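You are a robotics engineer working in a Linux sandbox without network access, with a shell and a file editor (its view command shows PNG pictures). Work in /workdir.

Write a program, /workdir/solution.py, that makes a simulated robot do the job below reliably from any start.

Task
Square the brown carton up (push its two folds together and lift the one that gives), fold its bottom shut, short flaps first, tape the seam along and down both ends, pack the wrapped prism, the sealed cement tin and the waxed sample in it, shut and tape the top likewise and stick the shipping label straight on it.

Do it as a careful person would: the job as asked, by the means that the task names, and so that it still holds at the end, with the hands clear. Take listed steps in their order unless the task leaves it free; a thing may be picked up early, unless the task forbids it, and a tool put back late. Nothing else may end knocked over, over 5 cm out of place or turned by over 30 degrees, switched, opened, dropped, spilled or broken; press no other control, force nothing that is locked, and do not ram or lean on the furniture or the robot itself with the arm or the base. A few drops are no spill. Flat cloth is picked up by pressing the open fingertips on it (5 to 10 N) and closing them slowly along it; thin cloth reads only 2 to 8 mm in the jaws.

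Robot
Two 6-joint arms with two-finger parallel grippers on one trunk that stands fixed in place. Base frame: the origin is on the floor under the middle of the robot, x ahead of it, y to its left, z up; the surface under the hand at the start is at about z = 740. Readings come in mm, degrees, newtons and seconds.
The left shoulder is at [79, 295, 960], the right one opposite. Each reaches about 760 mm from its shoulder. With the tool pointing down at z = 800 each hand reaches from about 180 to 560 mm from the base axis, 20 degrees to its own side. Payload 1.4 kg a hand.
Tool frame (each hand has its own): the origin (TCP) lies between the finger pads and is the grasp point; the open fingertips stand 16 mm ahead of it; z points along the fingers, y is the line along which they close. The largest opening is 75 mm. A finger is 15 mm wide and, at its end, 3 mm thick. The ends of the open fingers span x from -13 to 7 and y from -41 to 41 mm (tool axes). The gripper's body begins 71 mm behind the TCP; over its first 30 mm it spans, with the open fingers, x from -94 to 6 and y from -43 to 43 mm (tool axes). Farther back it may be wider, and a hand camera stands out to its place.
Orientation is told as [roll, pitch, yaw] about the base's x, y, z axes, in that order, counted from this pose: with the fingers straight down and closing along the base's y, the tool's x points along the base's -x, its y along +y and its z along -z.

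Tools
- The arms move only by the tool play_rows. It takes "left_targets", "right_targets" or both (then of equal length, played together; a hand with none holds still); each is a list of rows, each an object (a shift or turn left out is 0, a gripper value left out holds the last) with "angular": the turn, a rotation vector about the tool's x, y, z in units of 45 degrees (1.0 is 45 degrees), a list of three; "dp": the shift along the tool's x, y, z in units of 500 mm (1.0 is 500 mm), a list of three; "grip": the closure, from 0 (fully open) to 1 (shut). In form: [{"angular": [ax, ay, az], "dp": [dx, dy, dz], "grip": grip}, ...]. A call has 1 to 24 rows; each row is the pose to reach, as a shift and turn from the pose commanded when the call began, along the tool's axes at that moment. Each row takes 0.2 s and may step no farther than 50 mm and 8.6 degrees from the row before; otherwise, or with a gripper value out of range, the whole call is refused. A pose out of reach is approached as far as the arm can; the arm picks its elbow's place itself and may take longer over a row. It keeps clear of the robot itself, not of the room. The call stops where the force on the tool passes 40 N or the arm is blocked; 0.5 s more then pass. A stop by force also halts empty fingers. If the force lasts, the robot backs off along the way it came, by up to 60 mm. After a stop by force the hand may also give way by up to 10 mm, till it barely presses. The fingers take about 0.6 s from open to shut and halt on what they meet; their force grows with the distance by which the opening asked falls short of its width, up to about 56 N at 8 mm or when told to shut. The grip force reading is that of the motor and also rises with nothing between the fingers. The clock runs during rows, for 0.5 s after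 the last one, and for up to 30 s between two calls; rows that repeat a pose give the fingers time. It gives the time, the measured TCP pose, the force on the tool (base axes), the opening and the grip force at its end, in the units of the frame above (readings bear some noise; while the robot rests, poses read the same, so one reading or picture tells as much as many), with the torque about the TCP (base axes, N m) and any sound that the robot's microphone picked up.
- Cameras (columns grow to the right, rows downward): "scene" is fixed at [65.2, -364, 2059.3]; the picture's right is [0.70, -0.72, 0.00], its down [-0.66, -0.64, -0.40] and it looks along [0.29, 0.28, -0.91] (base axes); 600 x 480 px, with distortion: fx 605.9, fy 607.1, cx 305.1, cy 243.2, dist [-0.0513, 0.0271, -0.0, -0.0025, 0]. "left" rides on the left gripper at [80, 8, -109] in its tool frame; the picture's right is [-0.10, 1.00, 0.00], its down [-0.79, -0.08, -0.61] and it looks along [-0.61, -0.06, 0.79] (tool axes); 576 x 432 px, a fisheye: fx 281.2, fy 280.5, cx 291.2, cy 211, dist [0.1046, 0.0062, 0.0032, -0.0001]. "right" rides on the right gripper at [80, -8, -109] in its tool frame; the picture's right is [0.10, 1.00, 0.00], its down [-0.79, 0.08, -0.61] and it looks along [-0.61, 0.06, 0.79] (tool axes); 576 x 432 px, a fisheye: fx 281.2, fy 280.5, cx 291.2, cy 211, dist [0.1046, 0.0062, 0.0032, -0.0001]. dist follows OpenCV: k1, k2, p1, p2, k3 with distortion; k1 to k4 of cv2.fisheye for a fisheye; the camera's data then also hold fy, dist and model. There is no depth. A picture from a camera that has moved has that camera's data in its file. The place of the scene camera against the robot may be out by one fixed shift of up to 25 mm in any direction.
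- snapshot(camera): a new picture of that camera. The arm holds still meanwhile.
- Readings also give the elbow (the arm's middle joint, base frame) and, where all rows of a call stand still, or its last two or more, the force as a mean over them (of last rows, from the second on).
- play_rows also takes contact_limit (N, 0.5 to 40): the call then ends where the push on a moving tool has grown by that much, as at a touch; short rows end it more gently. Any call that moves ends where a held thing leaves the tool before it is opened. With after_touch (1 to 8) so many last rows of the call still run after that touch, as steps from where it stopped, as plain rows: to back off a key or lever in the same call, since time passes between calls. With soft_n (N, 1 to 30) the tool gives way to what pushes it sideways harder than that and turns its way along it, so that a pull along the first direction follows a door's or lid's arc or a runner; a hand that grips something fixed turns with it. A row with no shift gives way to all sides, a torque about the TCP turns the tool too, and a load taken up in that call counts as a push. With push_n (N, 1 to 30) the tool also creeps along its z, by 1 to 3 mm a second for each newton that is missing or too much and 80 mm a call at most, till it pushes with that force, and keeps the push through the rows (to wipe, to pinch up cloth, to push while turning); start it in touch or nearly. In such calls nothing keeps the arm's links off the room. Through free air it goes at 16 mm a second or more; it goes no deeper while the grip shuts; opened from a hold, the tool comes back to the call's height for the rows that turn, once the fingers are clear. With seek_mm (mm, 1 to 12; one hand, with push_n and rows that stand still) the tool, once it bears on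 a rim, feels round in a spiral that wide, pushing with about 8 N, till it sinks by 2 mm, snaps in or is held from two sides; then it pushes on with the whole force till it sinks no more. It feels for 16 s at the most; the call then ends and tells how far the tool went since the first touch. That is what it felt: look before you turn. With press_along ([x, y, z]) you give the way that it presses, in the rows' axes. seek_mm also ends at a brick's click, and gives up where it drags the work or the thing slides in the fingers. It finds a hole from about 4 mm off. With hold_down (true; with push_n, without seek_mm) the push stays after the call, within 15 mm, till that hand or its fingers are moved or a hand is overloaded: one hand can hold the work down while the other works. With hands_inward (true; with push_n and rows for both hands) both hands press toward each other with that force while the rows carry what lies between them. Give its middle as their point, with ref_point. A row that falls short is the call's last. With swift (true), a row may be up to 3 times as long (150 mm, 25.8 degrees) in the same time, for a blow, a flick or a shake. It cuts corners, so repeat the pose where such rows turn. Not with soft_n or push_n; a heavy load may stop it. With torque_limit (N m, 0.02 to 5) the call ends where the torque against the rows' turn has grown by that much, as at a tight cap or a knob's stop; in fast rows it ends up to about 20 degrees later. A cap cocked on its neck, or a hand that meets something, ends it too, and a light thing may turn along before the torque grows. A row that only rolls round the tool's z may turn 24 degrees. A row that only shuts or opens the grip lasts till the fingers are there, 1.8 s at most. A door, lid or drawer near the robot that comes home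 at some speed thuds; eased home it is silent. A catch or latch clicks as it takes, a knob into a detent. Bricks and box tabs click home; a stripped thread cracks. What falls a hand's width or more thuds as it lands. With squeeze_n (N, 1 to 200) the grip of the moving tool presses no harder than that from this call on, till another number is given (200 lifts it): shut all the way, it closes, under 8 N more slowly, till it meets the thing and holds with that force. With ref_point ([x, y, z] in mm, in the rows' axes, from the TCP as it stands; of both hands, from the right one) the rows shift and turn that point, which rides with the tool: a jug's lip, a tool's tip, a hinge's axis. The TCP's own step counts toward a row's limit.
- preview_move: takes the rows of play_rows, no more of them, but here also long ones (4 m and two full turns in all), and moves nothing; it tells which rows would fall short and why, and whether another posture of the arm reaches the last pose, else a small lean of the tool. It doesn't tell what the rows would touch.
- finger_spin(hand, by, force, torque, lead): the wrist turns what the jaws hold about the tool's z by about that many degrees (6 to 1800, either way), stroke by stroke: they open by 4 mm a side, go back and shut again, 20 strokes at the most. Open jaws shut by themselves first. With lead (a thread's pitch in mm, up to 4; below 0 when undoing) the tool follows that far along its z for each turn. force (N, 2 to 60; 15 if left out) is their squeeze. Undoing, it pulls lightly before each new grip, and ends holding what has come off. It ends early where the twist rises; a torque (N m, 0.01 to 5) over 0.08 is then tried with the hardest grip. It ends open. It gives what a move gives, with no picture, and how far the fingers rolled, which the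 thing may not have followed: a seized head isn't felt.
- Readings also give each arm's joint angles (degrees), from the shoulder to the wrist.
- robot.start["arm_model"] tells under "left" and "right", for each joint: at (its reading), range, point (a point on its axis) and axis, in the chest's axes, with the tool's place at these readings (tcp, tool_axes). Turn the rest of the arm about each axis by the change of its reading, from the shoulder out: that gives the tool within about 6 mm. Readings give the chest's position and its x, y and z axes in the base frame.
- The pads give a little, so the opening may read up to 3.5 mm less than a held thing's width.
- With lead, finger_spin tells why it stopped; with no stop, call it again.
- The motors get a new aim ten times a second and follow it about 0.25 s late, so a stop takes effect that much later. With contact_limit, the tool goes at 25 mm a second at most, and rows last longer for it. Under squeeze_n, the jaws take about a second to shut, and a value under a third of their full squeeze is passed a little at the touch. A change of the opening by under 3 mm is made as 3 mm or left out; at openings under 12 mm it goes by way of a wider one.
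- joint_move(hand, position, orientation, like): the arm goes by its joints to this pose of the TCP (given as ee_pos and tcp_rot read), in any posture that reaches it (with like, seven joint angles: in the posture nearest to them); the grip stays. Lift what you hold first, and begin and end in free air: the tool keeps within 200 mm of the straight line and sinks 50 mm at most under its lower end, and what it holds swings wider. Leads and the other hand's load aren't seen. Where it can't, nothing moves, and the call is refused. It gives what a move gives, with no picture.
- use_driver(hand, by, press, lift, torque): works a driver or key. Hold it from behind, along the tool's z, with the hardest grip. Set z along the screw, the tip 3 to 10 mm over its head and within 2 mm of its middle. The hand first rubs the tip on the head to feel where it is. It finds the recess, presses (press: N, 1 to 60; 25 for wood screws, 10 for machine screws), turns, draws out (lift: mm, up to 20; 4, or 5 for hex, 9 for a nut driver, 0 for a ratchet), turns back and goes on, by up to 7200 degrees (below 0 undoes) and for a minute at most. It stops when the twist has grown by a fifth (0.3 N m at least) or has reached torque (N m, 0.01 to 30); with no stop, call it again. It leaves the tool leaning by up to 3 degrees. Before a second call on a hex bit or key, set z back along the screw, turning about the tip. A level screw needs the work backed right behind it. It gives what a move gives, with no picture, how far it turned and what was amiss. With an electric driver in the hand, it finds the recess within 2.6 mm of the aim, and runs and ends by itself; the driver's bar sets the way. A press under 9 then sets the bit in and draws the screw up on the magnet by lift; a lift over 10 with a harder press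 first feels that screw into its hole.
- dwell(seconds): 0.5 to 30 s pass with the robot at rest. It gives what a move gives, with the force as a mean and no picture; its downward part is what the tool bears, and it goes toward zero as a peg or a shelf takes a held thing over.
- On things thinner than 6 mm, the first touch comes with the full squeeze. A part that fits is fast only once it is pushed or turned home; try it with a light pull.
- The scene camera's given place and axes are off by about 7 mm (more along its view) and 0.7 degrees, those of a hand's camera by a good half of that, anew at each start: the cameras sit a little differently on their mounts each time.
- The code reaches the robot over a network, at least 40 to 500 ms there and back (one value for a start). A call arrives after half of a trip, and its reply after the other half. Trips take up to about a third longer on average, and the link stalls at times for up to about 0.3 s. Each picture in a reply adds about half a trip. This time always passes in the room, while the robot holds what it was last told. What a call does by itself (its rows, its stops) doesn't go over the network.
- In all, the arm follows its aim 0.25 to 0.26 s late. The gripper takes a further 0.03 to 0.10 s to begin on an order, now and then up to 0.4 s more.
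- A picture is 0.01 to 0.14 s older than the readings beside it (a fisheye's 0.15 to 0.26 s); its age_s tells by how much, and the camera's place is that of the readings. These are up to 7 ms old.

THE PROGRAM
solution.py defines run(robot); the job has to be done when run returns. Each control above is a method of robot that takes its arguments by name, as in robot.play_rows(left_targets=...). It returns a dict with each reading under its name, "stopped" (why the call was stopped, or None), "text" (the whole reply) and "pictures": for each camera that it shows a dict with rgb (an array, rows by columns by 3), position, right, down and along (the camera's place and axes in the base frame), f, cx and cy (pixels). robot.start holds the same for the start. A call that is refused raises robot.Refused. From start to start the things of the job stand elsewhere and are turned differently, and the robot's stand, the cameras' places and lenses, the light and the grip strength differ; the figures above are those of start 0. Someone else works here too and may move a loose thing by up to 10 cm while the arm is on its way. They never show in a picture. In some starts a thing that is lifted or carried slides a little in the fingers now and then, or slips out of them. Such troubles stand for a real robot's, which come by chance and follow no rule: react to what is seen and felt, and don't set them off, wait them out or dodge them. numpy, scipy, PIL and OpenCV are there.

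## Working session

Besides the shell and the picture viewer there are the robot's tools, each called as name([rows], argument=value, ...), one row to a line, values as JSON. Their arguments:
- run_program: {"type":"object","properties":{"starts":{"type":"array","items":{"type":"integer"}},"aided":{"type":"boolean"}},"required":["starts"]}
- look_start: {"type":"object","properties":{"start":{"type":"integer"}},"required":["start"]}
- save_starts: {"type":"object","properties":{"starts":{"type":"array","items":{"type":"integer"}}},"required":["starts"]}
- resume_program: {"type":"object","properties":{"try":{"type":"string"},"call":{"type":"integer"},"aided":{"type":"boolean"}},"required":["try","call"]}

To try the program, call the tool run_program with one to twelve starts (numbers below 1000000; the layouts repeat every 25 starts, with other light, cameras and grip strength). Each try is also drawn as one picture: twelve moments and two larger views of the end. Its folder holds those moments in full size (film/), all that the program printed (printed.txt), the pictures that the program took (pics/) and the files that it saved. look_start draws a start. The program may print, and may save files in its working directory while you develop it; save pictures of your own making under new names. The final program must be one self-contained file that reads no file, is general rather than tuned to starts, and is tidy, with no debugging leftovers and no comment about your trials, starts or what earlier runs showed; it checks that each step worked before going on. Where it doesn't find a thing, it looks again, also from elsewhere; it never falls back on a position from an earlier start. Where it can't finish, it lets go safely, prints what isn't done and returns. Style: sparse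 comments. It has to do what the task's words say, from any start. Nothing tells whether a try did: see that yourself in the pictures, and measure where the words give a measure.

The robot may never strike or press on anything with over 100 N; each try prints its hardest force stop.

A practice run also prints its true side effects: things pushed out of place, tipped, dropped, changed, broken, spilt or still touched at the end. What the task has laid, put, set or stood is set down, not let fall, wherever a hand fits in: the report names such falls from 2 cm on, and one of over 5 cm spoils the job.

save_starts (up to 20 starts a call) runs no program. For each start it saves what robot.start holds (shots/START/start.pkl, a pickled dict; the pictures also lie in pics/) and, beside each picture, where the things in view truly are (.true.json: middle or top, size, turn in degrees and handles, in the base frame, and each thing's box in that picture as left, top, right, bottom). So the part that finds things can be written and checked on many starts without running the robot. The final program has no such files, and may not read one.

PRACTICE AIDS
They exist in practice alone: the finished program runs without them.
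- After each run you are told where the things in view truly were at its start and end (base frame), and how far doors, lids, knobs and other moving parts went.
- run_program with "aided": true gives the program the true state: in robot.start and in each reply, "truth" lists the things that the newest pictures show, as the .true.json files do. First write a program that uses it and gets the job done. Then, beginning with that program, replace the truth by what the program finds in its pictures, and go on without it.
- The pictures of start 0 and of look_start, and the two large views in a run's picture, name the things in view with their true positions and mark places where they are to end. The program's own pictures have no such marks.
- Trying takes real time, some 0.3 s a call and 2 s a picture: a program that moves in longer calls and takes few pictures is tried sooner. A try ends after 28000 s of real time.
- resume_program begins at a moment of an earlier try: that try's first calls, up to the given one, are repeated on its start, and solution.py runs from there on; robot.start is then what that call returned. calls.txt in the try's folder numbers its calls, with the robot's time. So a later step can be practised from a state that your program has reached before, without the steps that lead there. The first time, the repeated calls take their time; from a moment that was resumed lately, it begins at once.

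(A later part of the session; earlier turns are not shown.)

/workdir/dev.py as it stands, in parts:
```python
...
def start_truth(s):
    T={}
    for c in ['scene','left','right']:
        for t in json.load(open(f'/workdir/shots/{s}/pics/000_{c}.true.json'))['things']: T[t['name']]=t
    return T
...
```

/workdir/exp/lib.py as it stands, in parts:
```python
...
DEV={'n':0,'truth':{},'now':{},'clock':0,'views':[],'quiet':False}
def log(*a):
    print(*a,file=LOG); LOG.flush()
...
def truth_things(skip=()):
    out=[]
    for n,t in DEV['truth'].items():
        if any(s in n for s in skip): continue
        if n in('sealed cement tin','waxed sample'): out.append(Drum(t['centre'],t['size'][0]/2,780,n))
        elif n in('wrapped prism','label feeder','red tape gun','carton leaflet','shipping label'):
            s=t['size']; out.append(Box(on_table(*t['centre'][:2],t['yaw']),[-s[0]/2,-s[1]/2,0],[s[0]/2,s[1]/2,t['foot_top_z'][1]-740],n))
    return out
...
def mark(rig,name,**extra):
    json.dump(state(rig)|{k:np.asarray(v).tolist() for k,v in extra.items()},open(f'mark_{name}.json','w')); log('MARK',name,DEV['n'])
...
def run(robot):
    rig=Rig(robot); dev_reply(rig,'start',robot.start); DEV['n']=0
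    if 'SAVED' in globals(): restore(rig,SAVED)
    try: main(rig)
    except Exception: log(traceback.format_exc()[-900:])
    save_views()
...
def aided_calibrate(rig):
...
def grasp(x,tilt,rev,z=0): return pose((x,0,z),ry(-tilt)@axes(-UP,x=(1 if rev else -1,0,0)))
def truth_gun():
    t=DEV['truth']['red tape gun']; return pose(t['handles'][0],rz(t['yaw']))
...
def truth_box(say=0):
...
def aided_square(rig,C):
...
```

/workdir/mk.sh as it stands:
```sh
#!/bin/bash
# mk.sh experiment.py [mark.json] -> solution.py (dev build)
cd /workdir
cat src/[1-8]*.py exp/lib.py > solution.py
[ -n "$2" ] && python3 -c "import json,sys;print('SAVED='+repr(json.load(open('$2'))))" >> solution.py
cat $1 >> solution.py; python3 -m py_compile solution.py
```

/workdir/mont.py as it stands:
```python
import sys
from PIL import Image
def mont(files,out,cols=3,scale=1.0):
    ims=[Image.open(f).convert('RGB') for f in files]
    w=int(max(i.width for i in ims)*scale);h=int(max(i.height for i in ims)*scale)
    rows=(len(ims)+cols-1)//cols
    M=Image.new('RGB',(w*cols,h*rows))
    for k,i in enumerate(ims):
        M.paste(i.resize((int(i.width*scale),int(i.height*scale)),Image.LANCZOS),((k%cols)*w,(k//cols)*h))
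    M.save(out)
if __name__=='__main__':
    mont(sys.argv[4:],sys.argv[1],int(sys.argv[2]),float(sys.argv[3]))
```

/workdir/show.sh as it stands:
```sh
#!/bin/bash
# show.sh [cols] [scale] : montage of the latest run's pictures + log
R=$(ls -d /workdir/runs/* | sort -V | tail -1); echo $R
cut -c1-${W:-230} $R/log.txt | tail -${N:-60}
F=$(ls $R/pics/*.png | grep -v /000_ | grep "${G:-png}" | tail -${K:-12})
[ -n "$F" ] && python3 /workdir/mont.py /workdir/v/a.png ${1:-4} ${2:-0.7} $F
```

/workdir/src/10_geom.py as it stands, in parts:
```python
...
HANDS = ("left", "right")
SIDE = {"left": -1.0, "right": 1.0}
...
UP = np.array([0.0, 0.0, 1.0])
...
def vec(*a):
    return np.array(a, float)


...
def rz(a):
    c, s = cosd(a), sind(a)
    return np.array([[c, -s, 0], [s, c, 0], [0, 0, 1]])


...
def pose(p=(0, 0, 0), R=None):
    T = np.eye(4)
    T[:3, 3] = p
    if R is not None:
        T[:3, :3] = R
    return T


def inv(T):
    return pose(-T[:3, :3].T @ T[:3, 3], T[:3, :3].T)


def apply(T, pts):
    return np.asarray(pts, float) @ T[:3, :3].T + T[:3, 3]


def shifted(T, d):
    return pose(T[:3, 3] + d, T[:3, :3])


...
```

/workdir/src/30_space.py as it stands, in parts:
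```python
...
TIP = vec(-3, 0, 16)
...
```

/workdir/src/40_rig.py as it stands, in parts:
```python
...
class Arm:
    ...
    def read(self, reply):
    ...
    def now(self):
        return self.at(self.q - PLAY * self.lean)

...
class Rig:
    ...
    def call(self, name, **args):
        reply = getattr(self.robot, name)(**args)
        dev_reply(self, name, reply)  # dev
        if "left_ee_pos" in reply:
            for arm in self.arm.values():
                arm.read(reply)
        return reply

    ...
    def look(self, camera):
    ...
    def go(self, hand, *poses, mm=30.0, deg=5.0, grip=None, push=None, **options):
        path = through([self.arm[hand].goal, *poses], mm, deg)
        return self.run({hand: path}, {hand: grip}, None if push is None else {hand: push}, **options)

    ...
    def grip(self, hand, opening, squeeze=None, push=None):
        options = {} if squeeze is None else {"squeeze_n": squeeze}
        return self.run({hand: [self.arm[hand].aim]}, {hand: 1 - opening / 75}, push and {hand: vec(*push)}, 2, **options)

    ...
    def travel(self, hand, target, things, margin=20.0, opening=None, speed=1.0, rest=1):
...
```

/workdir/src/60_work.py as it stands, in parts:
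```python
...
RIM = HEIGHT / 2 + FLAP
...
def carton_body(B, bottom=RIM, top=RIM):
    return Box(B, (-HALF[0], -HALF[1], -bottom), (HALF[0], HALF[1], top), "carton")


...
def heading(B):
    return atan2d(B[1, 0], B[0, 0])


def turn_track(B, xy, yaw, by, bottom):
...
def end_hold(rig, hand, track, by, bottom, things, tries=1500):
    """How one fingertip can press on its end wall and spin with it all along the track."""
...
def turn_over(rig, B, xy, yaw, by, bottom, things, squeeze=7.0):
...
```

View /workdir/v/a.png

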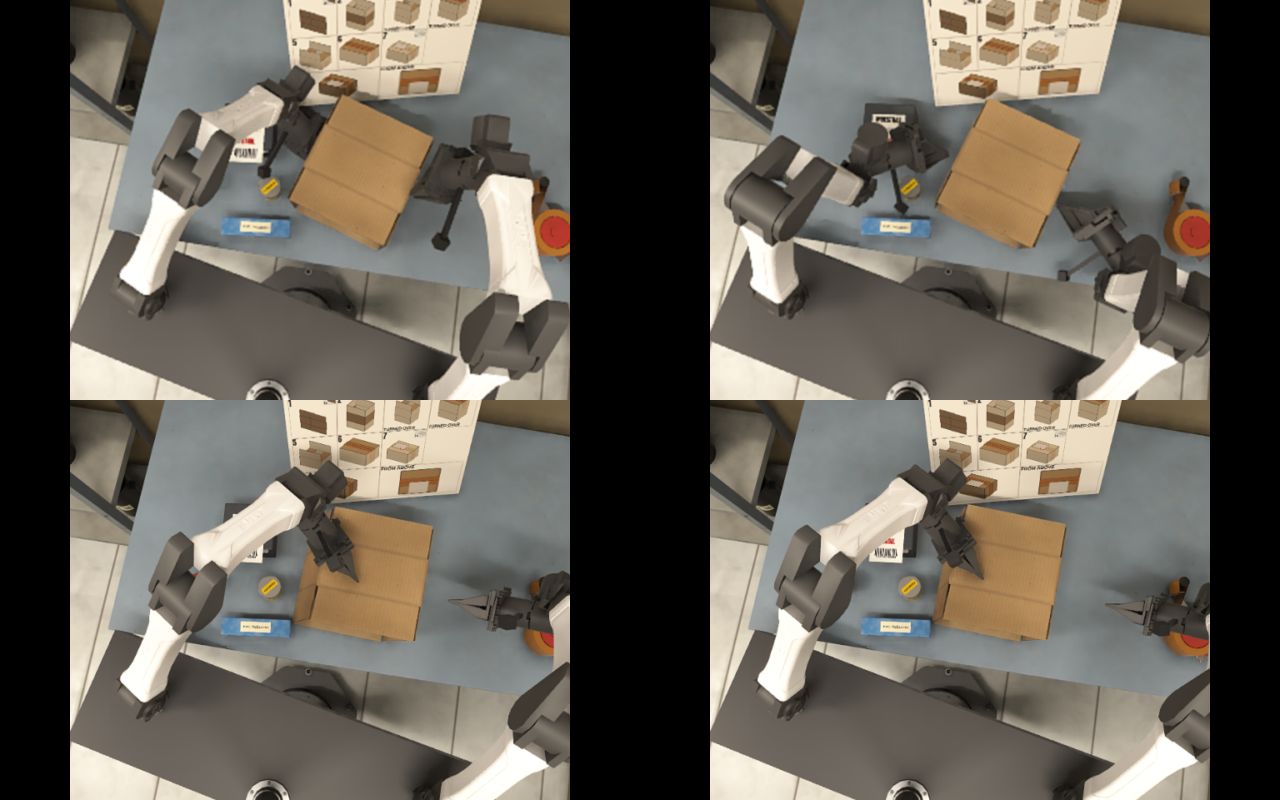

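```bash
cd /workdir && for r in 029 030 031 032 033 034 035; do echo == $r; cut -c1-200 runs/${r}_*/log.txt | grep -v snap | head -14; done
```

```text
== 029
box [462.3 -28.4 818.5] yaw -96.1 spin -90.0 tip -0.2 th 85.2
hold left 1.2 ([0.61, -0.68, -0.4], array([-7.3,  0.8, 17.8]))
hold right 0.6 ([0.62, 0.73, -0.3], array([  6.3,  -0.7, -11.2]))
72 t164 l [ 569 150 1005] e[ -2.9 2.5 -12.2]/2.7 F[ 2 0 -0] o0.0 g42 
73 t168 l [464 121 820] e[-1.4 1.7 -3 ]/0.5 F[-2 1 1] o0.0 g42 
74 t173 r [ 436 -175 824] e[-0.2 0.9 -1 ]/0.3 F[-1 -1 2] o0.0 g38 
75 t176 l [464 98 824] e[1.7 0.3 0.4]/0.2 F[-0 8 1] o0.0 g42 | r [ 440 -155 824] e[ 1.6 -0.9 -0.4]/0.3 F[-2 -7 1] o0.0 g38 
76 t178 l [463 98 844] e[ 0 0.3 -3.6]/0.7 F[ 1 6 -4] o0.0 g41 | r [ 439 -154 853] e[ 0.8 -0.2 2.7]/0.7 F[ 0 -7 -3] o0.0 g38 
box [461.6 -28.2 842.3] yaw -95.6 spin -89.3 tip 2.1 th 84.9 [array([-116.9,   -1.7,    2. ]), array([117. ,   0.1,   0.5])]
78 t180 l [448 63 898] e[ -7.4 -20 8.6]/4.3 F[ 0 1 -2] o0.0 g42 | r [ 435 -154 900] e[-8.9 16.2 10.1]/4.6 F[-1 -0 -2] o0.0 g38 
box [451.2   1.7 813. ] yaw -93.8 spin -90.0 tip -0.3 th 67.4 [array([-51.4, -77.3,   4.1]), array([144.5, -79.7,   2.5])]
80 t182 l [446 47 933] e[ -3.7 -20.4 13.9]/4.9 F[-2 1 0] o0.0 g41 | r [ 439 -166 927] e[-10.7 18.9 7.9]/4.9 F[ 0 0 -2] o0.0 g38 
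box [451.2   1.7 813. ] yaw -93.8 spin -90.0 tip -0.3 th 67.4 [array([ -36.2, -110. ,    0.9]), array([ 156.7, -104.8,    5.2])]
82 t184 l [441 30 950] e[ -3 -22.3 15.5]/5.7 F[-3 1 -1] o0.0 g42 | r [ 448 -181 941] e[-8.2 19.2 7.4]/4.3 F[-2 2 0] o0.0 g38 
== 030
box [462.3 -28.4 818.5] yaw -96.1 spin -90.0 tip -0.2 th 85.2
hold left 1.2 ([0.61, -0.68, -0.4], array([-7.3,  0.8, 17.8]))
hold right 0.6 ([0.62, 0.73, -0.3], array([  6.3,  -0.7, -11.2]))
box [462.5 -28.5 842.1] yaw -95.1 spin -89.7 tip 2.2 th 85.1 [array([-116.8,   -1.6,    1.9]), array([117.2,   0.1,   0.6])] [array([ 0.6,  6.4, -3.4]), array([-0.2, -6.3, -2.3])]
box [452.4 -29.5 842.1] yaw -96.5 spin -89.9 tip 14.7 th 53.7 [array([-90.9, -42.2,   4.2]), array([111.1,  10.4,   5.7])] [array([ 0.7,  0.9, -1.4]), array([-0.1, -1.7, -2.2])]
box [454.2 -28.1 846.1] yaw -95.9 spin -89.9 tip 16.9 th 51.4 [array([-79.1, -54.2,   2.4]), array([113. ,   7.7,   2.8])] [array([ 0.1,  1.8, -1.4]), array([-0.2, -1.2, -1.6])]
box [455.5 -26.9 847.8] yaw -94.7 spin -90.0 tip 18.0 th 49.9 [array([-66.5, -64.1,   0.6]), array([117.5,   4.9,  -1.2])] [array([-0.1,  0.9, -1. ]), array([-0.3,  0.1, -2.1])]
box [456.7 -25.6 847.6] yaw -93.4 spin -90.0 tip 17.2 th 53.1 [array([-61.1, -68.2,  -2. ]), array([124. ,  -4.5,  -4.5])] [array([ 0.9, -0.2, -2.2]), array([-0.5, -0.5, -1.9])]
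box [458.6  -5.6 814.7] yaw -93.2 spin -90.1 tip -0.1 th 71.4 [array([-52. , -87.9,  -6. ]), array([139.6, -84.8,  -5.6])] [array([-0.3,  0.7, -1.4]), array([-0.1,  0.4, -0.9])]
box [458.6  -5.6 814.7] yaw -93.2 spin -90.1 tip -0.1 th 71.4 [array([-49.2, -95.3,  -6.5]), array([141.8, -92.5,  -5.8])] [array([ 0. ,  0.9, -1.6]), array([-0.6,  1.6, -1.7])]
box [458.6  -5.6 814.7] yaw -93.2 spin -90.1 tip -0.1 th 71.4 [array([ -44.1, -105. ,   -8.2]), array([145.7, -98.4,  -4.8])] [array([-2.7,  1.4, -0.3]), array([ 0.3,  0.2, -1.3])]
29.014883041381836
box [458.6  -5.6 814.7] yaw -93.2 spin -90.1 tip -0.1 th 71.4
MARK stand 95
== 031
box [462.3 -28.4 818.5] yaw -96.1 spin -90.0 tip -0.2 th 85.2
hold left 1.2 ([0.61, -0.68, -0.4], array([-7.3,  0.8, 17.8]))
hold right 0.6 ([0.62, 0.73, -0.3], array([  6.3,  -0.7, -11.2]))
box [461.9 -28.3 841.5] yaw -95.5 spin -90.1 tip 1.8 th 85.1 [array([-116.8,   -1.3,    1.7]), array([117.2,  -0.6,   0.9])] [array([ 1.1,  6.6, -2.7]), array([-0.3, -6.5, -2.8])]
box [448.6 -29.2 843.6] yaw -94.4 spin -89.9 tip 15.1 th 54.9 [array([-96.6, -34.7,  10.8]), array([104. ,  23.8,   6.5])] [array([ 0.7,  1.3, -1.1]), array([ 1. , -2. , -2.8])]
box [448.7 -28.5 844.6] yaw -94.5 spin -89.9 tip 15.5 th 54.8 [array([-93.9, -38.6,  11.3]), array([105.5,  21.2,   7. ])] [array([-0.1,  1.5, -1.8]), array([ 0.6, -0.8, -2.8])]
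box [449.  -26.9 846.1] yaw -94.4 spin -90.0 tip 16.4 th 54.8 [array([-89.5, -44.8,  10.7]), array([106.3,  19.9,   5.6])] [array([ 0.2,  1.3, -1.8]), array([ 1.5, -1.7, -1.6])]
box [449.  -24.4 848.8] yaw -94.4 spin -89.9 tip 17.5 th 54.8 [array([-83.9, -51.9,  10.6]), array([110.4,  14.1,   5.7])] [array([ 0.3,  0.5, -1.5]), array([ 0.1, -1.8, -1.8])]
box [450.8 -22.  849.6] yaw -93.7 spin -90.0 tip 17.8 th 54.8 [array([-78.3, -60.2,   8.7]), array([115.5,   6. ,   2.5])] [array([-0.9,  0.1, -2.8]), array([ 1.2, -1.6, -1.6])]
box [450.8 -22.9 852.1] yaw -93.7 spin -90.0 tip 19.6 th 51.8 [array([-72.8, -62.4,   7.6]), array([113.8,   8.4,  -0.3])] [array([-0.1,  2.2, -1.5]), array([-0.7,  0.1, -2.5])]
box [452.5   5.7 815. ] yaw -94.1 spin -90.0 tip -0.4 th 71.9 [array([-53.5, -85.9,   5.5]), array([140.5, -81.1,   0.6])] [array([-0.4,  0.6, -1.7]), array([ 0.1,  0.1, -1.4])]
28.640902042388916
box [452.5   5.7 815. ] yaw -94.1 spin -90.0 tip -0.4 th 71.9
MARK stand 95
== 032
box [462.3 -28.4 818.5] yaw -96.1 spin -90.0 tip -0.2 th 85.2
72 t162 l [ 301 428 1000] e[ 0.7 -2.4 0.2]/0.2 F[1 1 1] o0.0 g42 
Traceback (most recent call last):
  File "solution.py", line 1081, in run
    try: main(rig)
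         ~~~~^^^^^
  File "solution.py", line 1136, in main
    stand_up(rig,B,vec(440,-130),-80,TH)
    ~~~~~~~~^^^^^^^^^^^^^^^^^^^^^^^^^^^^
  File "solution.py", line 988, in stand_up
    raise Trouble("no hold for standing the carton up")
<run_path>.Trouble: no hold for standing the carton up

== 033
box [452.5   5.7 815. ] yaw -94.1 spin -90.0 tip -0.4 th 71.9
(45, {'shipping ': 3, 'label fee': -5})
97 t196 l [454 174 799] e[-1.1 -0.4 -0.3]/0.5 F[-2 0 3] o0.0 g42 
98 t201 r [ 431 -167 874] e[ 0.9 -1.8 0.1]/0.5 F[ 2 0 -0] o0.0 g38 
99 t203 l [453 147 799] e[-0.4 2 0.1]/0.3 F[-2 1 2] o0.0 g42 | r [ 432 -147 874] e[-0.4 -1.5 0.1]/0.3 F[-3 0 1] o0.0 g38 
box [452.5   5.6 815. ] yaw -94.1 spin -90.0 tip -0.4 th 71.9
101 t207 l [458 107 806] e[7.6 8.9 4.6]/1.9 F[-3 6 2] o0.0 g41 | r [ 433 -160 878] e[ 1.9 -5.3 -2.9]/1.3 F[ 1 -3 -2] o0.0 g37 
box [455.8 -22.5 816.5] yaw -94.6 spin -90.0 tip -0.1 th 76.2
103 t210 l [453 132 808] e[ 0.7 -1.1 -1.1]/0.3 F[ 2 -0 -2] o0.0 g42 | r [ 430 -189 883] e[0.8 1.2 2.2]/0.3 F[ 2 0 -1] o0.0 g38 
box [454.7 -24.5 816.5] yaw -94.6 spin -90.1 tip -0.2 th 76.5
hold left 1.1 ([0.63, -0.66, -0.41], array([-7.3,  0.6, 16.4]))
hold right 0.8 ([0.59, 0.74, -0.31], array([  6.3,  -0.5, -13.9]))
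105 t215 l [451 123 821] e[-2.5 -0.5 -2.6]/0.8 F[0 0 1] o0.0 g42 
106 t220 r [ 433 -174 823] e[ 1 -1.1 -1.7]/0.2 F[-1 -1 2] o0.0 g38 
== 034
free ['s2 F-6.1/10.0 c5', 's-2 F5.3/16.1 c5', 's0 F-1.3/12.2 c5']
held ['s3 F-5.9/9.8 c5', 's-0 F5.6/16.1 c5', 's2 F-1.5/12.8 c5']
side ['s16 F-6.2/7.0 c5', 's12 F12.2/23.6 c5', 's12 F1.4/12.3 c5']
fwd ['s4 F-6.0/7.2 c5', 's-2 F4.9/19.4 c5', 's0 F-1.0/12.0 c5']
open ['s2 F-6.1/11.9 c5', 's-2 F7.0/16.2 c5', 's-0 F-2.1/11.9 c5']
== 035
left wall ['s-1 F-5.8/9.2', 's-5 F4.5/17.0', 's-4 F-2.2/12.4']
left flap ['s5 F-5.1/8.6', 's0 F5.2/18.3', 's2 F-1.2/13.1']
back flap ['s3 F-5.9/9.5', 's-1 F4.6/19.5', 's1 F-1.0/13.4']
left wall, left hand ['s8 F-4.5/16.0', 's2 F5.2/10.2', 's4 F-1.2/14.2']
```

```bash
cd /workdir && python3 -c "
from dev import *
for s in range(25):
    T=start_truth(s); f=lambda n:(str([int(x) for x in T[n]['centre'][:2]])+('/%d'%T[n]['yaw'] if n[0] in 'blrc' or 'prism' in n else '')).replace(' ','') if n in T else '-'
    print(s,*[n.split()[-1][:3]+f(n) for n in('brown carton','red tape gun','label feeder','wrapped prism','sealed cement tin','waxed sample','carton leaflet')])
"; cat exp/map.py | head -40; cat exp/k1.py
```

```text
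0 car[457,-84]/-80 gun- fee[542,160]/-80 pri[268,143]/-57 tin[394,126] sam[397,215] lea-
1 car[452,-197]/-128 gun- fee[636,32]/-104 pri[388,146]/-131 tin[510,254] sam[395,23] lea-
2 car- gun- fee[638,109]/-121 pri[339,186]/-64 tin[452,117] sam[478,206] lea-
3 car[462,-30]/-95 gun- fee[484,264]/-72 pri[276,168]/108 tin[375,173] sam[329,332] lea-
4 car[500,-241]/-92 gun- fee- pri[468,92]/172 tin[591,3] sam[447,215] lea-
5 car[491,-299]/-88 gun- fee[665,-114]/-91 pri[420,-4]/77 tin[653,60] sam[522,-10] lea-
6 car[435,46]/-89 gun- fee[507,344]/-67 pri[249,324]/-54 tin[411,239] sam[366,375] lea-
7 car[396,-43]/-73 gun- fee[610,161]/-100 pri[316,188]/-83 tin[451,141] sam[404,287] lea-
8 car[571,-241]/-110 gun- fee- pri[539,-24]/177 tin[448,-105] sam[560,124] lea-
9 car[468,-155]/-92 gun- fee[601,66]/-92 pri[342,135]/89 tin[474,85] sam[475,201] lea-
10 car[530,-124]/-88 gun[559,-514]/12 fee[648,106]/-88 pri[386,93]/-110 tin[487,254] sam[539,133] lea-
11 car- gun- fee- pri[563,95]/86 tin[538,-50] sam[637,-95] lea-
12 car[339,-275]/-90 gun- fee[581,-57]/-93 pri[409,55]/79 tin[355,-84] sam[539,126] lea-
13 car[422,21]/-68 gun- fee[523,350]/-61 pri[301,258]/-83 tin[585,80] sam[357,344] lea-
14 car- gun- fee[682,27]/-115 pri[375,96]/-91 tin[493,70] sam[643,181] lea-
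15 car[432,-194]/-75 gun- fee- pri[331,197]/120 tin[382,8] sam[512,106] lea-
16 car[510,47]/-66 gun- fee[555,310]/-76 pri[291,268]/-63 tin[433,257] sam[429,397] lea-
17 car[462,19]/-86 gun- fee[587,285]/-74 pri[342,297]/-92 tin[452,189] sam[432,328] lea-
18 car- gun- fee[636,-73]/-101 pri[349,59]/-122 tin[477,-81] sam[506,91] lea[690,-410]/-109
19 car[497,6]/-96 gun- fee[593,257]/-63 pri[327,183]/-85 tin[416,201] sam[340,338] lea-
20 car[463,-23]/-74 gun- fee[650,198]/-95 pri[385,274]/-79 tin[476,202] sam[526,292] lea-
21 car- gun- fee[565,84]/-87 pri[320,113]/85 tin[401,42] sam[513,201] lea-
22 car[466,-32]/-47 gun- fee[608,303]/-68 pri[371,231]/96 tin[479,165] sam[452,280] lea-
23 car[448,-74]/-79 gun- fee[637,154]/-103 pri[404,266]/-106 tin[500,125] sam[495,237] lea-
24 car- gun- fee[569,99]/-102 pri[335,222]/-103 tin[310,-31] sam[431,244] lea-
exec(open('/workdir/dev.py').read())
ims=[]; S=4.6
for s in range(25):
    v=load_view(f'shots/{s}/pics/000_scene.png'); T=start_truth(s)
    X,Y=np.meshgrid(np.arange(950,50,-S),np.arange(600,-800,-S),indexing='ij')
    px=v.project(np.stack([X,Y,0*X+740],-1)); im=v.sample(px).copy()
    P=lambda p:(int((600-p[1])/S),int((950-p[0])/S))
    for n in('label feeder','carton leaflet','red tape gun','wrapped prism','sealed cement tin','waxed sample','brown carton'):
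        if n not in T: continue
        t=T[n]; a,b=t['size'][0]/2,t['size'][1]/2; c=[(-a,-b,0),(a,-b,0),(a,b,0),(-a,b,0)] if n!='brown carton' else [(-110,-126,0),(260,-126,0),(260,126,0),(-110,126,0)]
        cv2.polylines(im,[np.array([P(p) for p in apply(on_table(*t['centre'][:2],t['yaw']),c)])],True,(0,255,0),1)
    for y in(300,-300): cv2.circle(im,P((60,y)),3,(255,0,255),-1)
    cv2.drawMarker(im,P((450,0)),(255,255,0),0,8); cv2.putText(im,str(s),(2,14),0,.5,(255,255,255))
    ims.append(im)
tile(ims,5,'v/a.png')
exec(open('/workdir/dev.py').read())
ROLLER=vec(234,-32,0)
def gunpose(S,x,z,psi):
    R=np.column_stack([(-cosd(psi),0,-sind(psi)),(-sind(psi),0,cosd(psi)),(0,1,0)])
    return S@place((x,0,z),R,ROLLER)
def grasp(x,tilt,rev): return pose((x,0,0),ry(-tilt)@axes(-UP,x=(1 if rev else -1,0,0)))
KEY=[(-122,-45,95),(-110,12,90),(0,12,70),(110,12,35),(122,-50,20)]
for name,Gs in (('nat',[(20,t,0) for t in(0,30,55)]),('rev',[(52,t,1) for t in(-20,0,20,40)])):
  for g in Gs:
    out=[]
    for c in ((470,-80),(400,-200),(540,-280),(560,-50)):
        ok=[]
        for az in range(0,360,10):
            good=True
            for z in(917,847):
                for k in KEY:
                    T=gunpose(pose((*c,z),rz(az)),*k)@grasp(*g); q,sp=ik('right',T)
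                    if sp<4 or room(np.vstack([moved(T,hand_balls('right',24)),arm_balls('right',q)[:-3]]),TRUNK+[TABLE_TOP])<5: good=False
            if good: ok.append(az)
        out.append(f"{ok[0]}..{ok[-1]}({len(ok)})" if ok else '-')
    print(name,g,out)
```

```bash
cd /workdir && cat > exp/e16.py <<'E'
def main(rig):
    C=aided_calibrate(rig); DEV['quiet']=True; h='right'
    TH=truth_things(); G=truth_gun(); N=grasp(18,0,0,-4); log(G[:3,3],heading(G))
    rig.travel(h,shifted(G@N,UP*70),TH,opening=60); rig.go(h,G@N,mm=12); rig.grip(h,0)
    G2=pose((400,-600,G[2,3]),rz(55))
    rig.go(h,shifted(G2@N,UP*2),mm=10,deg=4); rig.grip(h,60); rig.go(h,shifted(G2@N,UP*70)); rig.look(h)
    aided_square(rig,C); mark(rig,'over'); B=truth_box(); TH=truth_things()
    turn_over(rig,B,vec(450,-110),-80,-90,RIM,TH)
    rig.look('scene'); log(truth_box(1)); mark(rig,'stand')
E
./mk.sh exp/e16.py
```

```text
(no output)
```

run_program(starts=[20,19], aided=true)

```text
start 20: the program ran to its end; ended at 154 s after 72 calls; force stops 0; side effects: ship carton back is still touched; picture: runs/037_start20/film.png
truly, at the start (base frame, mm): brown carton middle [463.0, -23.0, 742.0], turned -74.0 degrees; wrapped prism middle [385.0, 274.0, 760.0], turned -79.0 degrees; brown carton inside top [420.0, -35.0, 818.0], turned -74.0 degrees; sealed cement tin middle [476.0, 202.0, 760.0], turned -155.0 degrees; waxed sample middle [526.0, 292.0, 760.0], turned -165.0 degrees; shipping label middle [624.0, 200.0, 815.0], turned -95.0 degrees; brown carton left bottom flap middle [371.0, -13.0, 748.0], turned to 0.0 degrees (shut 90.0, open 0.0); brown carton front bottom flap middle [377.0, -48.0, 742.0], turned to 0.0 degrees (shut 90.0, open 0.0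); brown carton left wall middle [453.0, 11.0, 748.0], turned to 2.0 degrees (shut 90.0, open 0.0); brown carton back bottom flap middle [419.0, -191.0, 751.0], turned to 0.0 degrees (shut 90.0, open 0.0); brown carton back wall middle [505.0, -167.0, 751.0], turned to 178.0 degrees (shut 90.0, open 0.0); brown carton left top flap middle [534.0, 35.0, 748.0], turned to 0.0 degrees (shut 90.0, open 0.0); brown carton front top flap middle [548.0, 2.0, 742.0], turned to 0.0 degrees (shut 90.0, open 0.0); label feeder middle [650.0, 198.0, 777.0], turned -95.0 degrees; brown carton back top flap middle [590.0, -142.0, 751.0], turned to 0.0 degrees (shut 90.0, open 0.0)
truly, at the end (base frame, mm): brown carton middle [445.0, 50.0, 742.0], turned -67.0 degrees; wrapped prism middle [385.0, 274.0, 760.0], turned -79.0 degrees; brown carton inside top [404.0, 32.0, 818.0], turned -67.0 degrees; sealed cement tin middle [474.0, 210.0, 760.0], turned -149.0 degrees; waxed sample middle [526.0, 292.0, 760.0], turned -165.0 degrees; shipping label middle [624.0, 200.0, 815.0], turned -95.0 degrees; brown carton back wall middle [479.0, -30.0, 868.0], turned to 125.2 degrees (shut 90.0, open 0.0); brown carton left wall middle [418.0, 112.0, 806.0], turned to 54.8 degrees (shut 90.0, open 0.0); brown carton back bottom flap middle [397.0, -65.0, 868.0], turned to 0.0 degrees (shut 90.0, open 0.0); brown carton left bottom flap middle [340.0, 79.0, 806.0], turned to 0.0 degrees (shut 90.0, open 0.0); brown carton back top flap middle [560.0, 5.0, 868.0], turned to 0.0 degrees (shut 90.0, open 0.0); brown carton left top flap middle [497.0, 145.0, 806.0], turned to 1.5 degrees (shut 90.0, open 0.0); brown carton front bottom flap middle [363.0, 15.0, 742.0], turned to 1.0 degrees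 (shut 90.0, open 0.0); brown carton right bottom flap middle [427.0, -126.0, 804.0], turned to -0.0 degrees (shut 90.0, open 0.0); brown carton right wall middle [505.0, -93.0, 804.0], turned to 54.8 degrees (shut 90.0, open 0.0); brown carton front top flap middle [527.0, 84.0, 742.0], turned to 0.6 degrees (shut 90.0, open 0.0)
truly, parts that move: brown carton left bottom flap turns from 90 (shut) to 0 (open) degrees: 0 at the start, 0 to 0 on the way, 0 at the end; brown carton front bottom flap turns from 90 (shut) to 0 (open) degrees: 0 at the start, 0 to 1.3 on the way, 1 at the end; brown carton left wall turns from 90 (shut) to 0 (open) degrees: 2 at the start, 2 to 135 on the way, 54.8 at the end; brown carton back bottom flap turns from 90 (shut) to 0 (open) degrees: 0 at the start, 0 to 0 on the way, 0 at the end; brown carton back wall turns from 90 (shut) to 0 (open) degrees: 178 at the start, 45 to 178 on the way, 125.2 at the end; brown carton left top flap turns from 90 (shut) to 0 (open) degrees: 0 at the start, 0 to 6.2 on the way, 1.5 at the end; brown carton front top flap turns from 90 (shut) to 0 (open) degrees: 0 at the start, 0 to 0.6 on the way, 0.6 at the end; brown carton back top flap turns from 90 (shut) to 0 (open) degrees: 0 at the start, 0 to 0 on the way, 0 at the end

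start 19: the program ran to its end; ended at 118 s after 54 calls; force stops 0; side effects: ship label feed is still touched; picture: runs/037_start19/film.png
truly, at the start (base frame, mm): brown carton middle [497.0, 6.0, 742.0], turned -96.0 degrees; wrapped prism middle [327.0, 183.0, 760.0], turned -85.0 degrees; brown carton inside top [453.0, 11.0, 818.0], turned -96.0 degrees; sealed cement tin middle [416.0, 201.0, 760.0], turned 142.0 degrees; waxed sample middle [340.0, 338.0, 760.0], turned -47.0 degrees; shipping label middle [569.0, 245.0, 815.0], turned -63.0 degrees; brown carton front bottom flap middle [409.0, 16.0, 742.0], turned to 0.0 degrees (shut 90.0, open 0.0); brown carton left bottom flap middle [417.0, 51.0, 748.0], turned to 0.0 degrees (shut 90.0, open 0.0); brown carton back bottom flap middle [393.0, -133.0, 751.0], turned to 0.0 degrees (shut 90.0, open 0.0); brown carton left wall middle [501.0, 41.0, 748.0], turned to 2.0 degrees (shut 90.0, open 0.0); brown carton back wall middle [481.0, -143.0, 751.0], turned to 178.0 degrees (shut 90.0, open 0.0); label feeder middle [593.0, 257.0, 777.0], turned -63.0 degrees; brown carton left top flap middle [586.0, 32.0, 748.0], turned to 0.0 degrees (shut 90.0, open 0.0); brown carton front top flap middle [586.0, -3.0, 742.0], turned to 0.0 degrees (shut 90.0, open 0.0); brown carton back top flap middle [569.0, -152.0, 751.0], turned to 0.0 degrees (shut 90.0, open 0.0)
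truly, at the end (base frame, mm): wrapped prism middle [327.0, 183.0, 760.0], turned -85.0 degrees; brown carton inside top [456.0, 29.0, 818.0], turned -97.0 degrees; sealed cement tin middle [416.0, 201.0, 760.0], turned 142.0 degrees; waxed sample middle [340.0, 338.0, 760.0], turned -47.0 degrees; shipping label middle [569.0, 245.0, 815.0], turned -63.0 degrees; brown carton right wall middle [478.0, -160.0, 744.0], turned to 2.0 degrees (shut 90.0, open 0.0); brown carton left wall middle [504.0, 59.0, 748.0], turned to 2.0 degrees (shut 90.0, open 0.0); brown carton back wall middle [482.0, -125.0, 751.0], turned to 178.0 degrees (shut 90.0, open 0.0); brown carton right bottom flap middle [394.0, -150.0, 744.0], turned to -0.0 degrees (shut 90.0, open 0.0); brown carton back bottom flap middle [394.0, -115.0, 751.0], turned to 0.0 degrees (shut 90.0, open 0.0); brown carton left bottom flap middle [420.0, 69.0, 748.0], turned to 0.0 degrees (shut 90.0, open 0.0); brown carton left top flap middle [588.0, 49.0, 748.0], turned to 0.0 degrees (shut 90.0, open 0.0); brown carton right top flap middle [563.0, -170.0, 744.0], turned to -0.0 degrees (shut 90.0, open 0.0); brown carton back top flap middle [571.0, -135.0, 751.0], turned to 0.0 degrees (shut 90.0, open 0.0); brown carton front bottom flap middle [412.0, 34.0, 742.0], turned to 0.0 degrees (shut 90.0, open 0.0); brown carton front top flap middle [588.0, 14.0, 742.0], turned to 0.0 degrees (shut 90.0, open 0.0)
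truly, parts that move: brown carton front bottom flap turns from 90 (shut) to 0 (open) degrees: 0 at the start, 0 to 0 on the way, 0 at the end; brown carton left bottom flap turns from 90 (shut) to 0 (open) degrees: 0 at the start, 0 to 0 on the way, 0 at the end; brown carton back bottom flap turns from 90 (shut) to 0 (open) degrees: 0 at the start, 0 to 0 on the way, 0 at the end; brown carton left wall turns from 90 (shut) to 0 (open) degrees: 2 at the start, 2 to 2 on the way, 2 at the end; brown carton back wall turns from 90 (shut) to 0 (open) degrees: 178 at the start, 178 to 178 on the way, 178 at the end; brown carton left top flap turns from 90 (shut) to 0 (open) degrees: 0 at the start, 0 to 0 on the way, 0 at the end; brown carton front top flap turns from 90 (shut) to 0 (open) degrees: 0 at the start, 0 to 0 on the way, 0 at the end; brown carton back top flap turns from 90 (shut) to 0 (open) degrees: 0 at the start, 0 to 0 on the way, 0 at the end
```

```bash
cd /workdir && for r in runs/037*; do echo $r; tail -n +4 $r/log.txt | cut -c1-200; done
```

```text
runs/037_start19
[ 481. -454.  769.] 16.0
Traceback (most recent call last):
  File "solution.py", line 1040, in run
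    try: main(rig)
         ~~~~^^^^^
  File "solution.py", line 1128, in main
    aided_square(rig,C); mark(rig,'over'); B=truth_box(); TH=truth_things()
    ~~~~~~~~~~~~^^^^^^^
  File "solution.py", line 1111, in aided_square
    else: raise Trouble('shut')
          ^^^^^^^^^^^^^^^^^^^^^
<run_path>.Trouble: shut

runs/037_start20
[ 618. -452.  769.] 6.000000000000001
!! spare right -106.3 [-12.7  86.   13.3  81.2  90.6 -18.6]
!! spare right -32.9 [ -6.2  89.1  13.3  90.8  63.2 -25.4]
!! spare right -32.1 [ -6.   88.6  13.3  91.2  63.1 -25.2]
!! spare right -24.7 [ -4.4  88.5  13.3  90.4  62.8 -23.4]
!! spare right -25.2 [ -4.4  86.9  13.3  92.   62.8 -23.4]
!! spare right -25.2 [ -4.4  86.9  13.3  92.   62.8 -23.4]
!! spare right -25.2 [ -4.4  86.9  13.3  92.   62.8 -23.4]
!! spare right -25.2 [ -4.4  86.9  13.3  92.   62.8 -23.4]
opened at 24
!! spare right -22.2 [ -3.7  85.7  13.3  92.3  63.7 -22.4]
!! spare right -9.4 [14.7 70.5 13.3 97.4 69.7 -1.4]
!! spare right -8.3 [17.3 70.5 13.3 96.3 70.5  1.3]
box [461.8  35.5 796.6] yaw -65.8 spin -89.9 tip 0.5 th 135.0
!! spare right -9.7 [13.7 70.5 13.3 97.7 69.4 -2.5]
!! spare right -24.4 [  8.3  66.9  13.3 103.5  69.3  -8.4]
box [485.5 -14.6 818.5] yaw -65.7 spin -90.1 tip -0.2 th 85.5
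MARK over 63
hold left 0.1 ([0.7, -0.56, -0.45], array([2.5, 1.1, 0.7]))
hold right 11.9 ([0.28, 0.92, -0.27], array([ 30.9,  14. , -34.4]))
box [457.4  17.  815.5] yaw -63.7 spin -90.1 tip -0.2 th 73.0
box [461.5   9.9 805. ] yaw -67.1 spin -90.0 tip -0.3 th 54.9
MARK stand 72
```

```bash
cd /workdir && tail -n +15 runs/033_*/log.txt | grep -v snap | cut -c1-200 | head; tail -32 runs/034_*/solution.py | cut -c1-220; tail -14 runs/031_*/solution.py | cut -c1-220
```

```text
hold left 1.1 ([0.63, -0.66, -0.41], array([-7.3,  0.6, 16.4]))
hold right 0.8 ([0.59, 0.74, -0.31], array([  6.3,  -0.5, -13.9]))
105 t215 l [451 123 821] e[-2.5 -0.5 -2.6]/0.8 F[0 0 1] o0.0 g42 
106 t220 r [ 433 -174 823] e[ 1 -1.1 -1.7]/0.2 F[-1 -1 2] o0.0 g38 
107 t223 l [447 87 829] e[ -4.8 -14.7 5.1]/2.9 F[-2 2 2] o0.0 g41 | r [ 432 -142 823] e[-1.8 9 -2.1]/1.2 F[-1 -2 1] o0.0 g38 
108 t226 l [440 39 946] e[ -1.1 -22.3 17.1]/6.6 F[-2 2 -1] o0.0 g41 | r [ 444 -171 938] e[-7.2 19.3 9.6]/4.8 F[-2 1 -0] o0.0 g38 
109 t230 l [435 -5 916] e[ 1.7 -18.6 11 ]/4.7 F[-4 1 -0] o0.0 g42 | r [ 465 -216 907] e[-7.8 19.5 3.7]/3.5 F[-3 1 0] o0.0 g37 
box [454.5   0.4 813.5] yaw -93.7 spin -90.0 tip -0.1 th 68.9
111 t235 l [427 34 890] e[-1 -6.5 9.9]/2.0 F[ 4 -2 1] o0.0 g42 | r [ 478 -261 877] e[ 0.4 0.6 -0.5]/0.3 F[-3 2 1] o0.0 g38 
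box [452.   17.6 807.1] yaw -91.0 spin -90.0 tip -0.3 th 57.3
def hold_gun(rig,g):
    a=rig.arm['right']; a.weight=(4.2,apply(inv(g),(115,15,0))); a.load=moved(inv(g),GUN_BALLS)
def truth_box(say=0):
    N=DEV['now']; th=90
    for k in('left','right','back'):
        if f'brown carton {k} wall' in N: th=N[f'brown carton {k} wall']['now']; th=180-th if k=='back' else th
    c=75*cosd(th); W={'front':vec(-c,76.75*sind(th),0),'back':vec(c,-76.75*sind(th),0),'left':vec(-111.75,0,0),'right':vec(111.75,0,0)}; P=[];Q=[]
    for k,w in W.items():
        n='brown carton' if k=='front' else f'brown carton {k} wall'
        if n in N: P.append(w); Q.append(N[n]['centre'])
        for e,s in(('top',1),('bottom',-1)):
            n=f'brown carton {k} {e} flap'
            if n in N: P.append(w+UP*s*(50 if k in('front','back') else 46.5)); Q.append(N[n]['pivot'])
    if len(P)<3: return None
    P,Q=np.array(P),np.array(Q); R=Rotation.align_vectors(Q-Q.mean(0),P-P.mean(0))[0].as_matrix(); B=place(Q.mean(0),R,P.mean(0))
    return f"box {B[:3,3]} yaw {heading(B):.1f} spin {atan2d(B[2,1],B[2,2]):.1f} tip {math.degrees(math.asin(B[2,0])):.1f} th {th:.1f}" if say else B
SAVED={'left': {'error': [-0.008, 0.149, -0.27, 2.1, 0.447, 0.943, -0.99, 1.001, -1.198, 0.293, -0.005, 0.105, 0.511, -0.471, 2.593, -0.272, 0.038, -0.11], 'command': [-24.976, 7.493, 89.279, 81.898, 88.88, -23.726], 'ai
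def main(rig):
    C=np.array(SAVED['C']); DEV['quiet']=True; h='right'; a=rig.arm[h]
    TH=truth_things()+[Box(C,(-110,-127,0),(260,127,13),'flat')]
    u,v=C[:3,0],C[:3,1]
    def drag(R,op,name,d,f=14):
        P=lambda s,z:tip_on(apply(C,(80,-20,z))+d*s,R,-UP,op)
        rig.travel(h,P(0,40),TH,opening=op); rig.go(h,P(0,12),mm=5); rig.run({h:[a.aim]},push={h:-UP*f},rest=3); out=[]
        for s in (35,-25,0):
            rig.go(h,P(s,12),mm=5,push=-UP*f,rest=3); rig.look(h); out.append(f"s{apply(a.now,TIP)@d-apply(P(0,12),TIP)@d:.0f} F{a.force@d:.1f}/{a.force[2]:.1f} c{(np.array(DEV['now']['brown carton back wall']['centre'])
        log(name,out); rig.go(h,P(0,40),mm=10)
    D=axes(-UP,x=-v)
    drag(D,0,'free',u)
    C=truth_flat(); L=lambda z:tip_on(apply(C,(-80,0,z)),axes(-UP+u*.5,x=-v),-UP)
    rig.travel('left',L(40),TH,opening=0); rig.go('left',L(8),mm=5); rig.run({'left':[L(8)]},push={'left':-UP*30},rest=3)
    drag(D,0,'held',u); drag(axes(-UP-u*.6,x=-v),0,'side',u); drag(axes(-UP+v*.6,x=-v),0,'fwd',u); drag(D,40,'open',u)
    for k,w in W.items():
        n='brown carton' if k=='front' else f'brown carton {k} wall'
        if n in N: P.append(w); Q.append(N[n]['centre'])
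        for e,s in(('top',1),('bottom',-1)):
            n=f'brown carton {k} {e} flap'
            if n in N: P.append(w+UP*s*(50 if k in('front','back') else 46.5)); Q.append(N[n]['pivot'])
    if len(P)<3: return None
    P,Q=np.array(P),np.array(Q); R=Rotation.align_vectors(Q-Q.mean(0),P-P.mean(0))[0].as_matrix(); B=place(Q.mean(0),R,P.mean(0))
    return f"box {B[:3,3]} yaw {heading(B):.1f} spin {atan2d(B[2,1],B[2,2]):.1f} tip {math.degrees(math.asin(B[2,0])):.1f} th {th:.1f}" if say else B
SAVED={'left': {'error': [-0.008, 0.149, -0.27, 2.1, 0.447, 0.943, -0.99, 1.001, -1.198, 0.293, -0.005, 0.105, 0.511, -0.471, 2.593, -0.272, 0.038, -0.11], 'command': [-5.39, 62.191, 20.065, 87.5, 56.07, -14.768], 'aim':
def main(rig):
    DEV['quiet']=True; rig.look('scene'); B=truth_box(); log(truth_box(1)); TH=truth_things()
    t=time.time(); turn_over(rig,B,vec(450,-110),-80,-90,RIM,TH); log(time.time()-t)
    rig.look('scene'); log(truth_box(1)); rig.look('left'); rig.look('right'); mark(rig,'stand')
```

```bash
cd /workdir && cat > exp/e17.py <<'E'
def main(rig):
    DEV['quiet']=True; rig.look('scene'); B=truth_box(); log(truth_box(1)); things=truth_things()
    bottom=RIM; by=-90; squeeze=7
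    track = turn_track(B, vec(450,-110),-80, by, bottom)
    holds = {h:end_hold(rig, h, track, by, bottom, things)[1] for h in HANDS}
    def both(t, lift=0.0, off=0.0):
        T = shifted(track(t), UP * lift)
        return {h: shifted(holds[h](t, T), SIDE[h] * T[:3, 0] * off) for h in HANDS}
    def play(steps, rest=1):
        poses = [both(*step[:3]) for step in steps]
        return rig.run({h: [p[h] for p in poses] for h in HANDS}, rest=rest,
                       push={h: [-SIDE[h] * track(step[0])[:3, 0] * step[3] for step in steps] for h in HANDS})
    last=[None]
    def st(name):
        rig.look('scene'); B=truth_box(); t=np.concatenate([apply(inv(B)@rig.arm[h].now,TIP) for h in HANDS])
        if last[0] is None or np.abs(t-last[0]).max()>1.5 or name: log(name,DEV['clock'],truth_box(1)[4:],t); last[0]=t
    for h in HANDS:
        rig.travel(h, both(0, off=20)[h], things + [carton_body(B, bottom)], opening=0)
    play([(0, 0, off, 0) for off in (15, 10, 6, 3, 0, -2)] + [(0, 0, -2, squeeze * k / 4) for k in range(1, 5)])
    st('table'); rig.call('dwell',seconds=6); st('table'); play([(0,0,-2,squeeze)]*5); st('table')
    play([(0, lift, -2, squeeze) for lift in (5, 12, 20, 25)]); st('up')
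    for k in range(20): st('')
    st('end'); play([(0,25,-2,squeeze)]*5); st('still')
    for t in (.03,.06,.1,.15): play([(t,25,-2,squeeze)]); st('turn')
E
./mk.sh exp/e17.py runs/036_start28/mark_over.json
```

```text
(no output)
```

resume_program(try="036_start28", call=63, aided=true)

```text
start 28: the program ran to its end; ended at 180 s after 42 calls; force stops 0; side effects: ship carton right is still touched; ship carton back is still touched; picture: runs/038_start28/film.png
truly, at the start (base frame, mm): brown carton middle [462.0, -30.0, 742.0], turned -95.0 degrees; wrapped prism middle [276.0, 168.0, 760.0], turned 108.0 degrees; brown carton inside top [418.0, -26.0, 818.0], turned -95.0 degrees; sealed cement tin middle [375.0, 173.0, 760.0], turned 152.0 degrees; waxed sample middle [329.0, 332.0, 760.0], turned 135.0 degrees; shipping label middle [459.0, 256.0, 815.0], turned -72.0 degrees; brown carton front bottom flap middle [373.0, -22.0, 742.0], turned to 0.0 degrees (shut 90.0, open 0.0); brown carton left bottom flap middle [381.0, 13.0, 748.0], turned to 0.0 degrees (shut 90.0, open 0.0); brown carton back bottom flap middle [359.0, -171.0, 751.0], turned to 0.0 degrees (shut 90.0, open 0.0); label feeder middle [484.0, 264.0, 777.0], turned -72.0 degrees; brown carton left wall middle [465.0, 5.0, 748.0], turned to 2.0 degrees (shut 90.0, open 0.0); brown carton back wall middle [448.0, -180.0, 751.0], turned to 178.0 degrees (shut 90.0, open 0.0); brown carton left top flap middle [550.0, -4.0, 748.0], turned to 0.0 degrees (shut 90.0, open 0.0); brown carton front top flap middle [550.0, -39.0, 742.0], turned to 0.0 degrees (shut 90.0, open 0.0); brown carton back top flap middle [536.0, -188.0, 751.0], turned to 0.0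 degrees (shut 90.0, open 0.0)
truly, at the end (base frame, mm): brown carton middle [465.0, -2.0, 774.0], turned -94.0 degrees; wrapped prism middle [276.0, 168.0, 760.0], turned 108.0 degrees; brown carton inside top [422.0, 23.0, 847.0], turned -94.0 degrees; sealed cement tin middle [375.0, 173.0, 760.0], turned 152.0 degrees; waxed sample middle [329.0, 332.0, 760.0], turned 135.0 degrees; shipping label middle [459.0, 256.0, 815.0], turned -72.0 degrees; brown carton right wall middle [457.0, -134.0, 878.0], turned to 53.1 degrees (shut 90.0, open 0.0); brown carton right bottom flap middle [372.0, -129.0, 877.0], turned to -0.0 degrees (shut 90.0, open 0.0); brown carton left wall middle [470.0, 80.0, 815.0], turned to 53.1 degrees (shut 90.0, open 0.0); brown carton right top flap middle [542.0, -139.0, 877.0], turned to -0.0 degrees (shut 90.0, open 0.0); brown carton left bottom flap middle [385.0, 85.0, 815.0], turned to 0.6 degrees (shut 90.0, open 0.0); brown carton back wall middle [462.0, -52.0, 918.0], turned to 126.9 degrees (shut 90.0, open 0.0); brown carton back bottom flap middle [373.0, -46.0, 918.0], turned to 0.0 degrees (shut 90.0, open 0.0); brown carton left top flap middle [555.0, 74.0, 814.0], turned to 1.2 degrees (shut 90.0, open 0.0); brown carton back top flap middle [551.0, -57.0, 918.0], turned to 0.0 degrees (shut 90.0, open 0.0); brown carton front bottom flap middle [376.0, 4.0, 774.0], turned to 0.6 degrees (shut 90.0, open 0.0)
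truly, parts that move: brown carton front bottom flap turns from 90 (shut) to 0 (open) degrees: 0 at the start, 0 to 0.6 on the way, 0.6 at the end; brown carton left bottom flap turns from 90 (shut) to 0 (open) degrees: 0 at the start, 0 to 0.6 on the way, 0.6 at the end; brown carton back bottom flap turns from 90 (shut) to 0 (open) degrees: 0 at the start, 0 to 0 on the way, 0 at the end; brown carton left wall turns from 90 (shut) to 0 (open) degrees: 2 at the start, 2 to 135 on the way, 53.1 at the end; brown carton back wall turns from 90 (shut) to 0 (open) degrees: 178 at the start, 45 to 178 on the way, 126.9 at the end; brown carton left top flap turns from 90 (shut) to 0 (open) degrees: 0 at the start, 0 to 2.8 on the way, 1.2 at the end; brown carton front top flap turns from 90 (shut) to 0 (open) degrees: 0 at the start, 0 to 0 on the way, 0 at the end; brown carton back top flap turns from 90 (shut) to 0 (open) degrees: 0 at the start, 0 to 0 on the way, 0 at the end
```

```bash
cd /workdir && ./show.sh
```

```text
/workdir/runs/038_start28
box [464.3 -26.3 818.5] yaw -95.4 spin -90.0 tip -0.2 th 85.2
table 152.5 [463.4 -38.8 838.7] yaw -95.3 spin -90.0 tip 13.2 th 54.3 [-115.5   -9.8   -5.4   87.9   45.7   -7.8]
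table 159.6 [463.6 -38.9 838.2] yaw -95.1 spin -90.0 tip 13.0 th 54.0 [-113.5  -11.9   -5.6   88.1   44.8   -8.3]
table 161.8 [463.6 -39.  838.2] yaw -95.1 spin -90.0 tip 13.0 th 53.9 [-113.5  -11.9   -5.6   88.    44.8   -8.3]
up 164.1 [466.2 -28.9 842.5] yaw -94.4 spin -90.1 tip 15.0 th 53.7 [-96.3 -36.1  -4.5 101.2  26.4  -9.7]
end 164.1 [466.2 -28.9 842.5] yaw -94.4 spin -90.1 tip 15.0 th 53.7 [-96.3 -36.1  -4.5 101.2  26.4  -9.7]
still 173.3 [466.1 -28.9 842.5] yaw -94.5 spin -90.0 tip 15.0 th 53.7 [-96.4 -35.7  -4.7 101.2  26.5  -9.8]
turn 174.8 [462.4 -25.6 845.1] yaw -96.0 spin -90.0 tip 16.3 th 52.9 [-90.2 -43.2  -4.2 104.1  20.8  -7.7]
turn 176.3 [462.4 -25.4 846.1] yaw -96.0 spin -90.0 tip 16.4 th 52.8 [-86.1 -48.9  -3.9 108.5  14.9  -6.5]
turn 177.7 [462.4 -25.9 845.1] yaw -96.0 spin -90.0 tip 16.3 th 52.8 [-79.2 -57.7  -6.  115.3   6.1  -3.8]
turn 179.2 [463.7 -27.  846.6] yaw -93.5 spin -90.0 tip 16.6 th 53.1 [-70.9 -65.6  -7.2 120.9  -1.4  -8.3]
```

```bash
cd /workdir && python3 - <<'E'
s=open('exp/e17.py').read()
s=s[:s.index("    play([(0, 0, off, 0)")]+'''    for h in HANDS: log(h,(B[:3,:3].T@rig.arm[h].now[:3,:3]).T.round(2).tolist())
    for off in (8,3,0,-2): play([(0,0,off,0)]); st('o%d'%off)
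    for f in range(1,9):
        play([(0,0,-2,f)]); st('f%d %s'%(f,np.r_[rig.arm['left'].force,rig.arm['right'].force].round()))
        if f in(2,5): rig.look('left'); rig.look('right')
'''
open('exp/e18.py','w').write(s)
E
./mk.sh exp/e18.py runs/036_start28/mark_over.json
```

```text
(no output)
```

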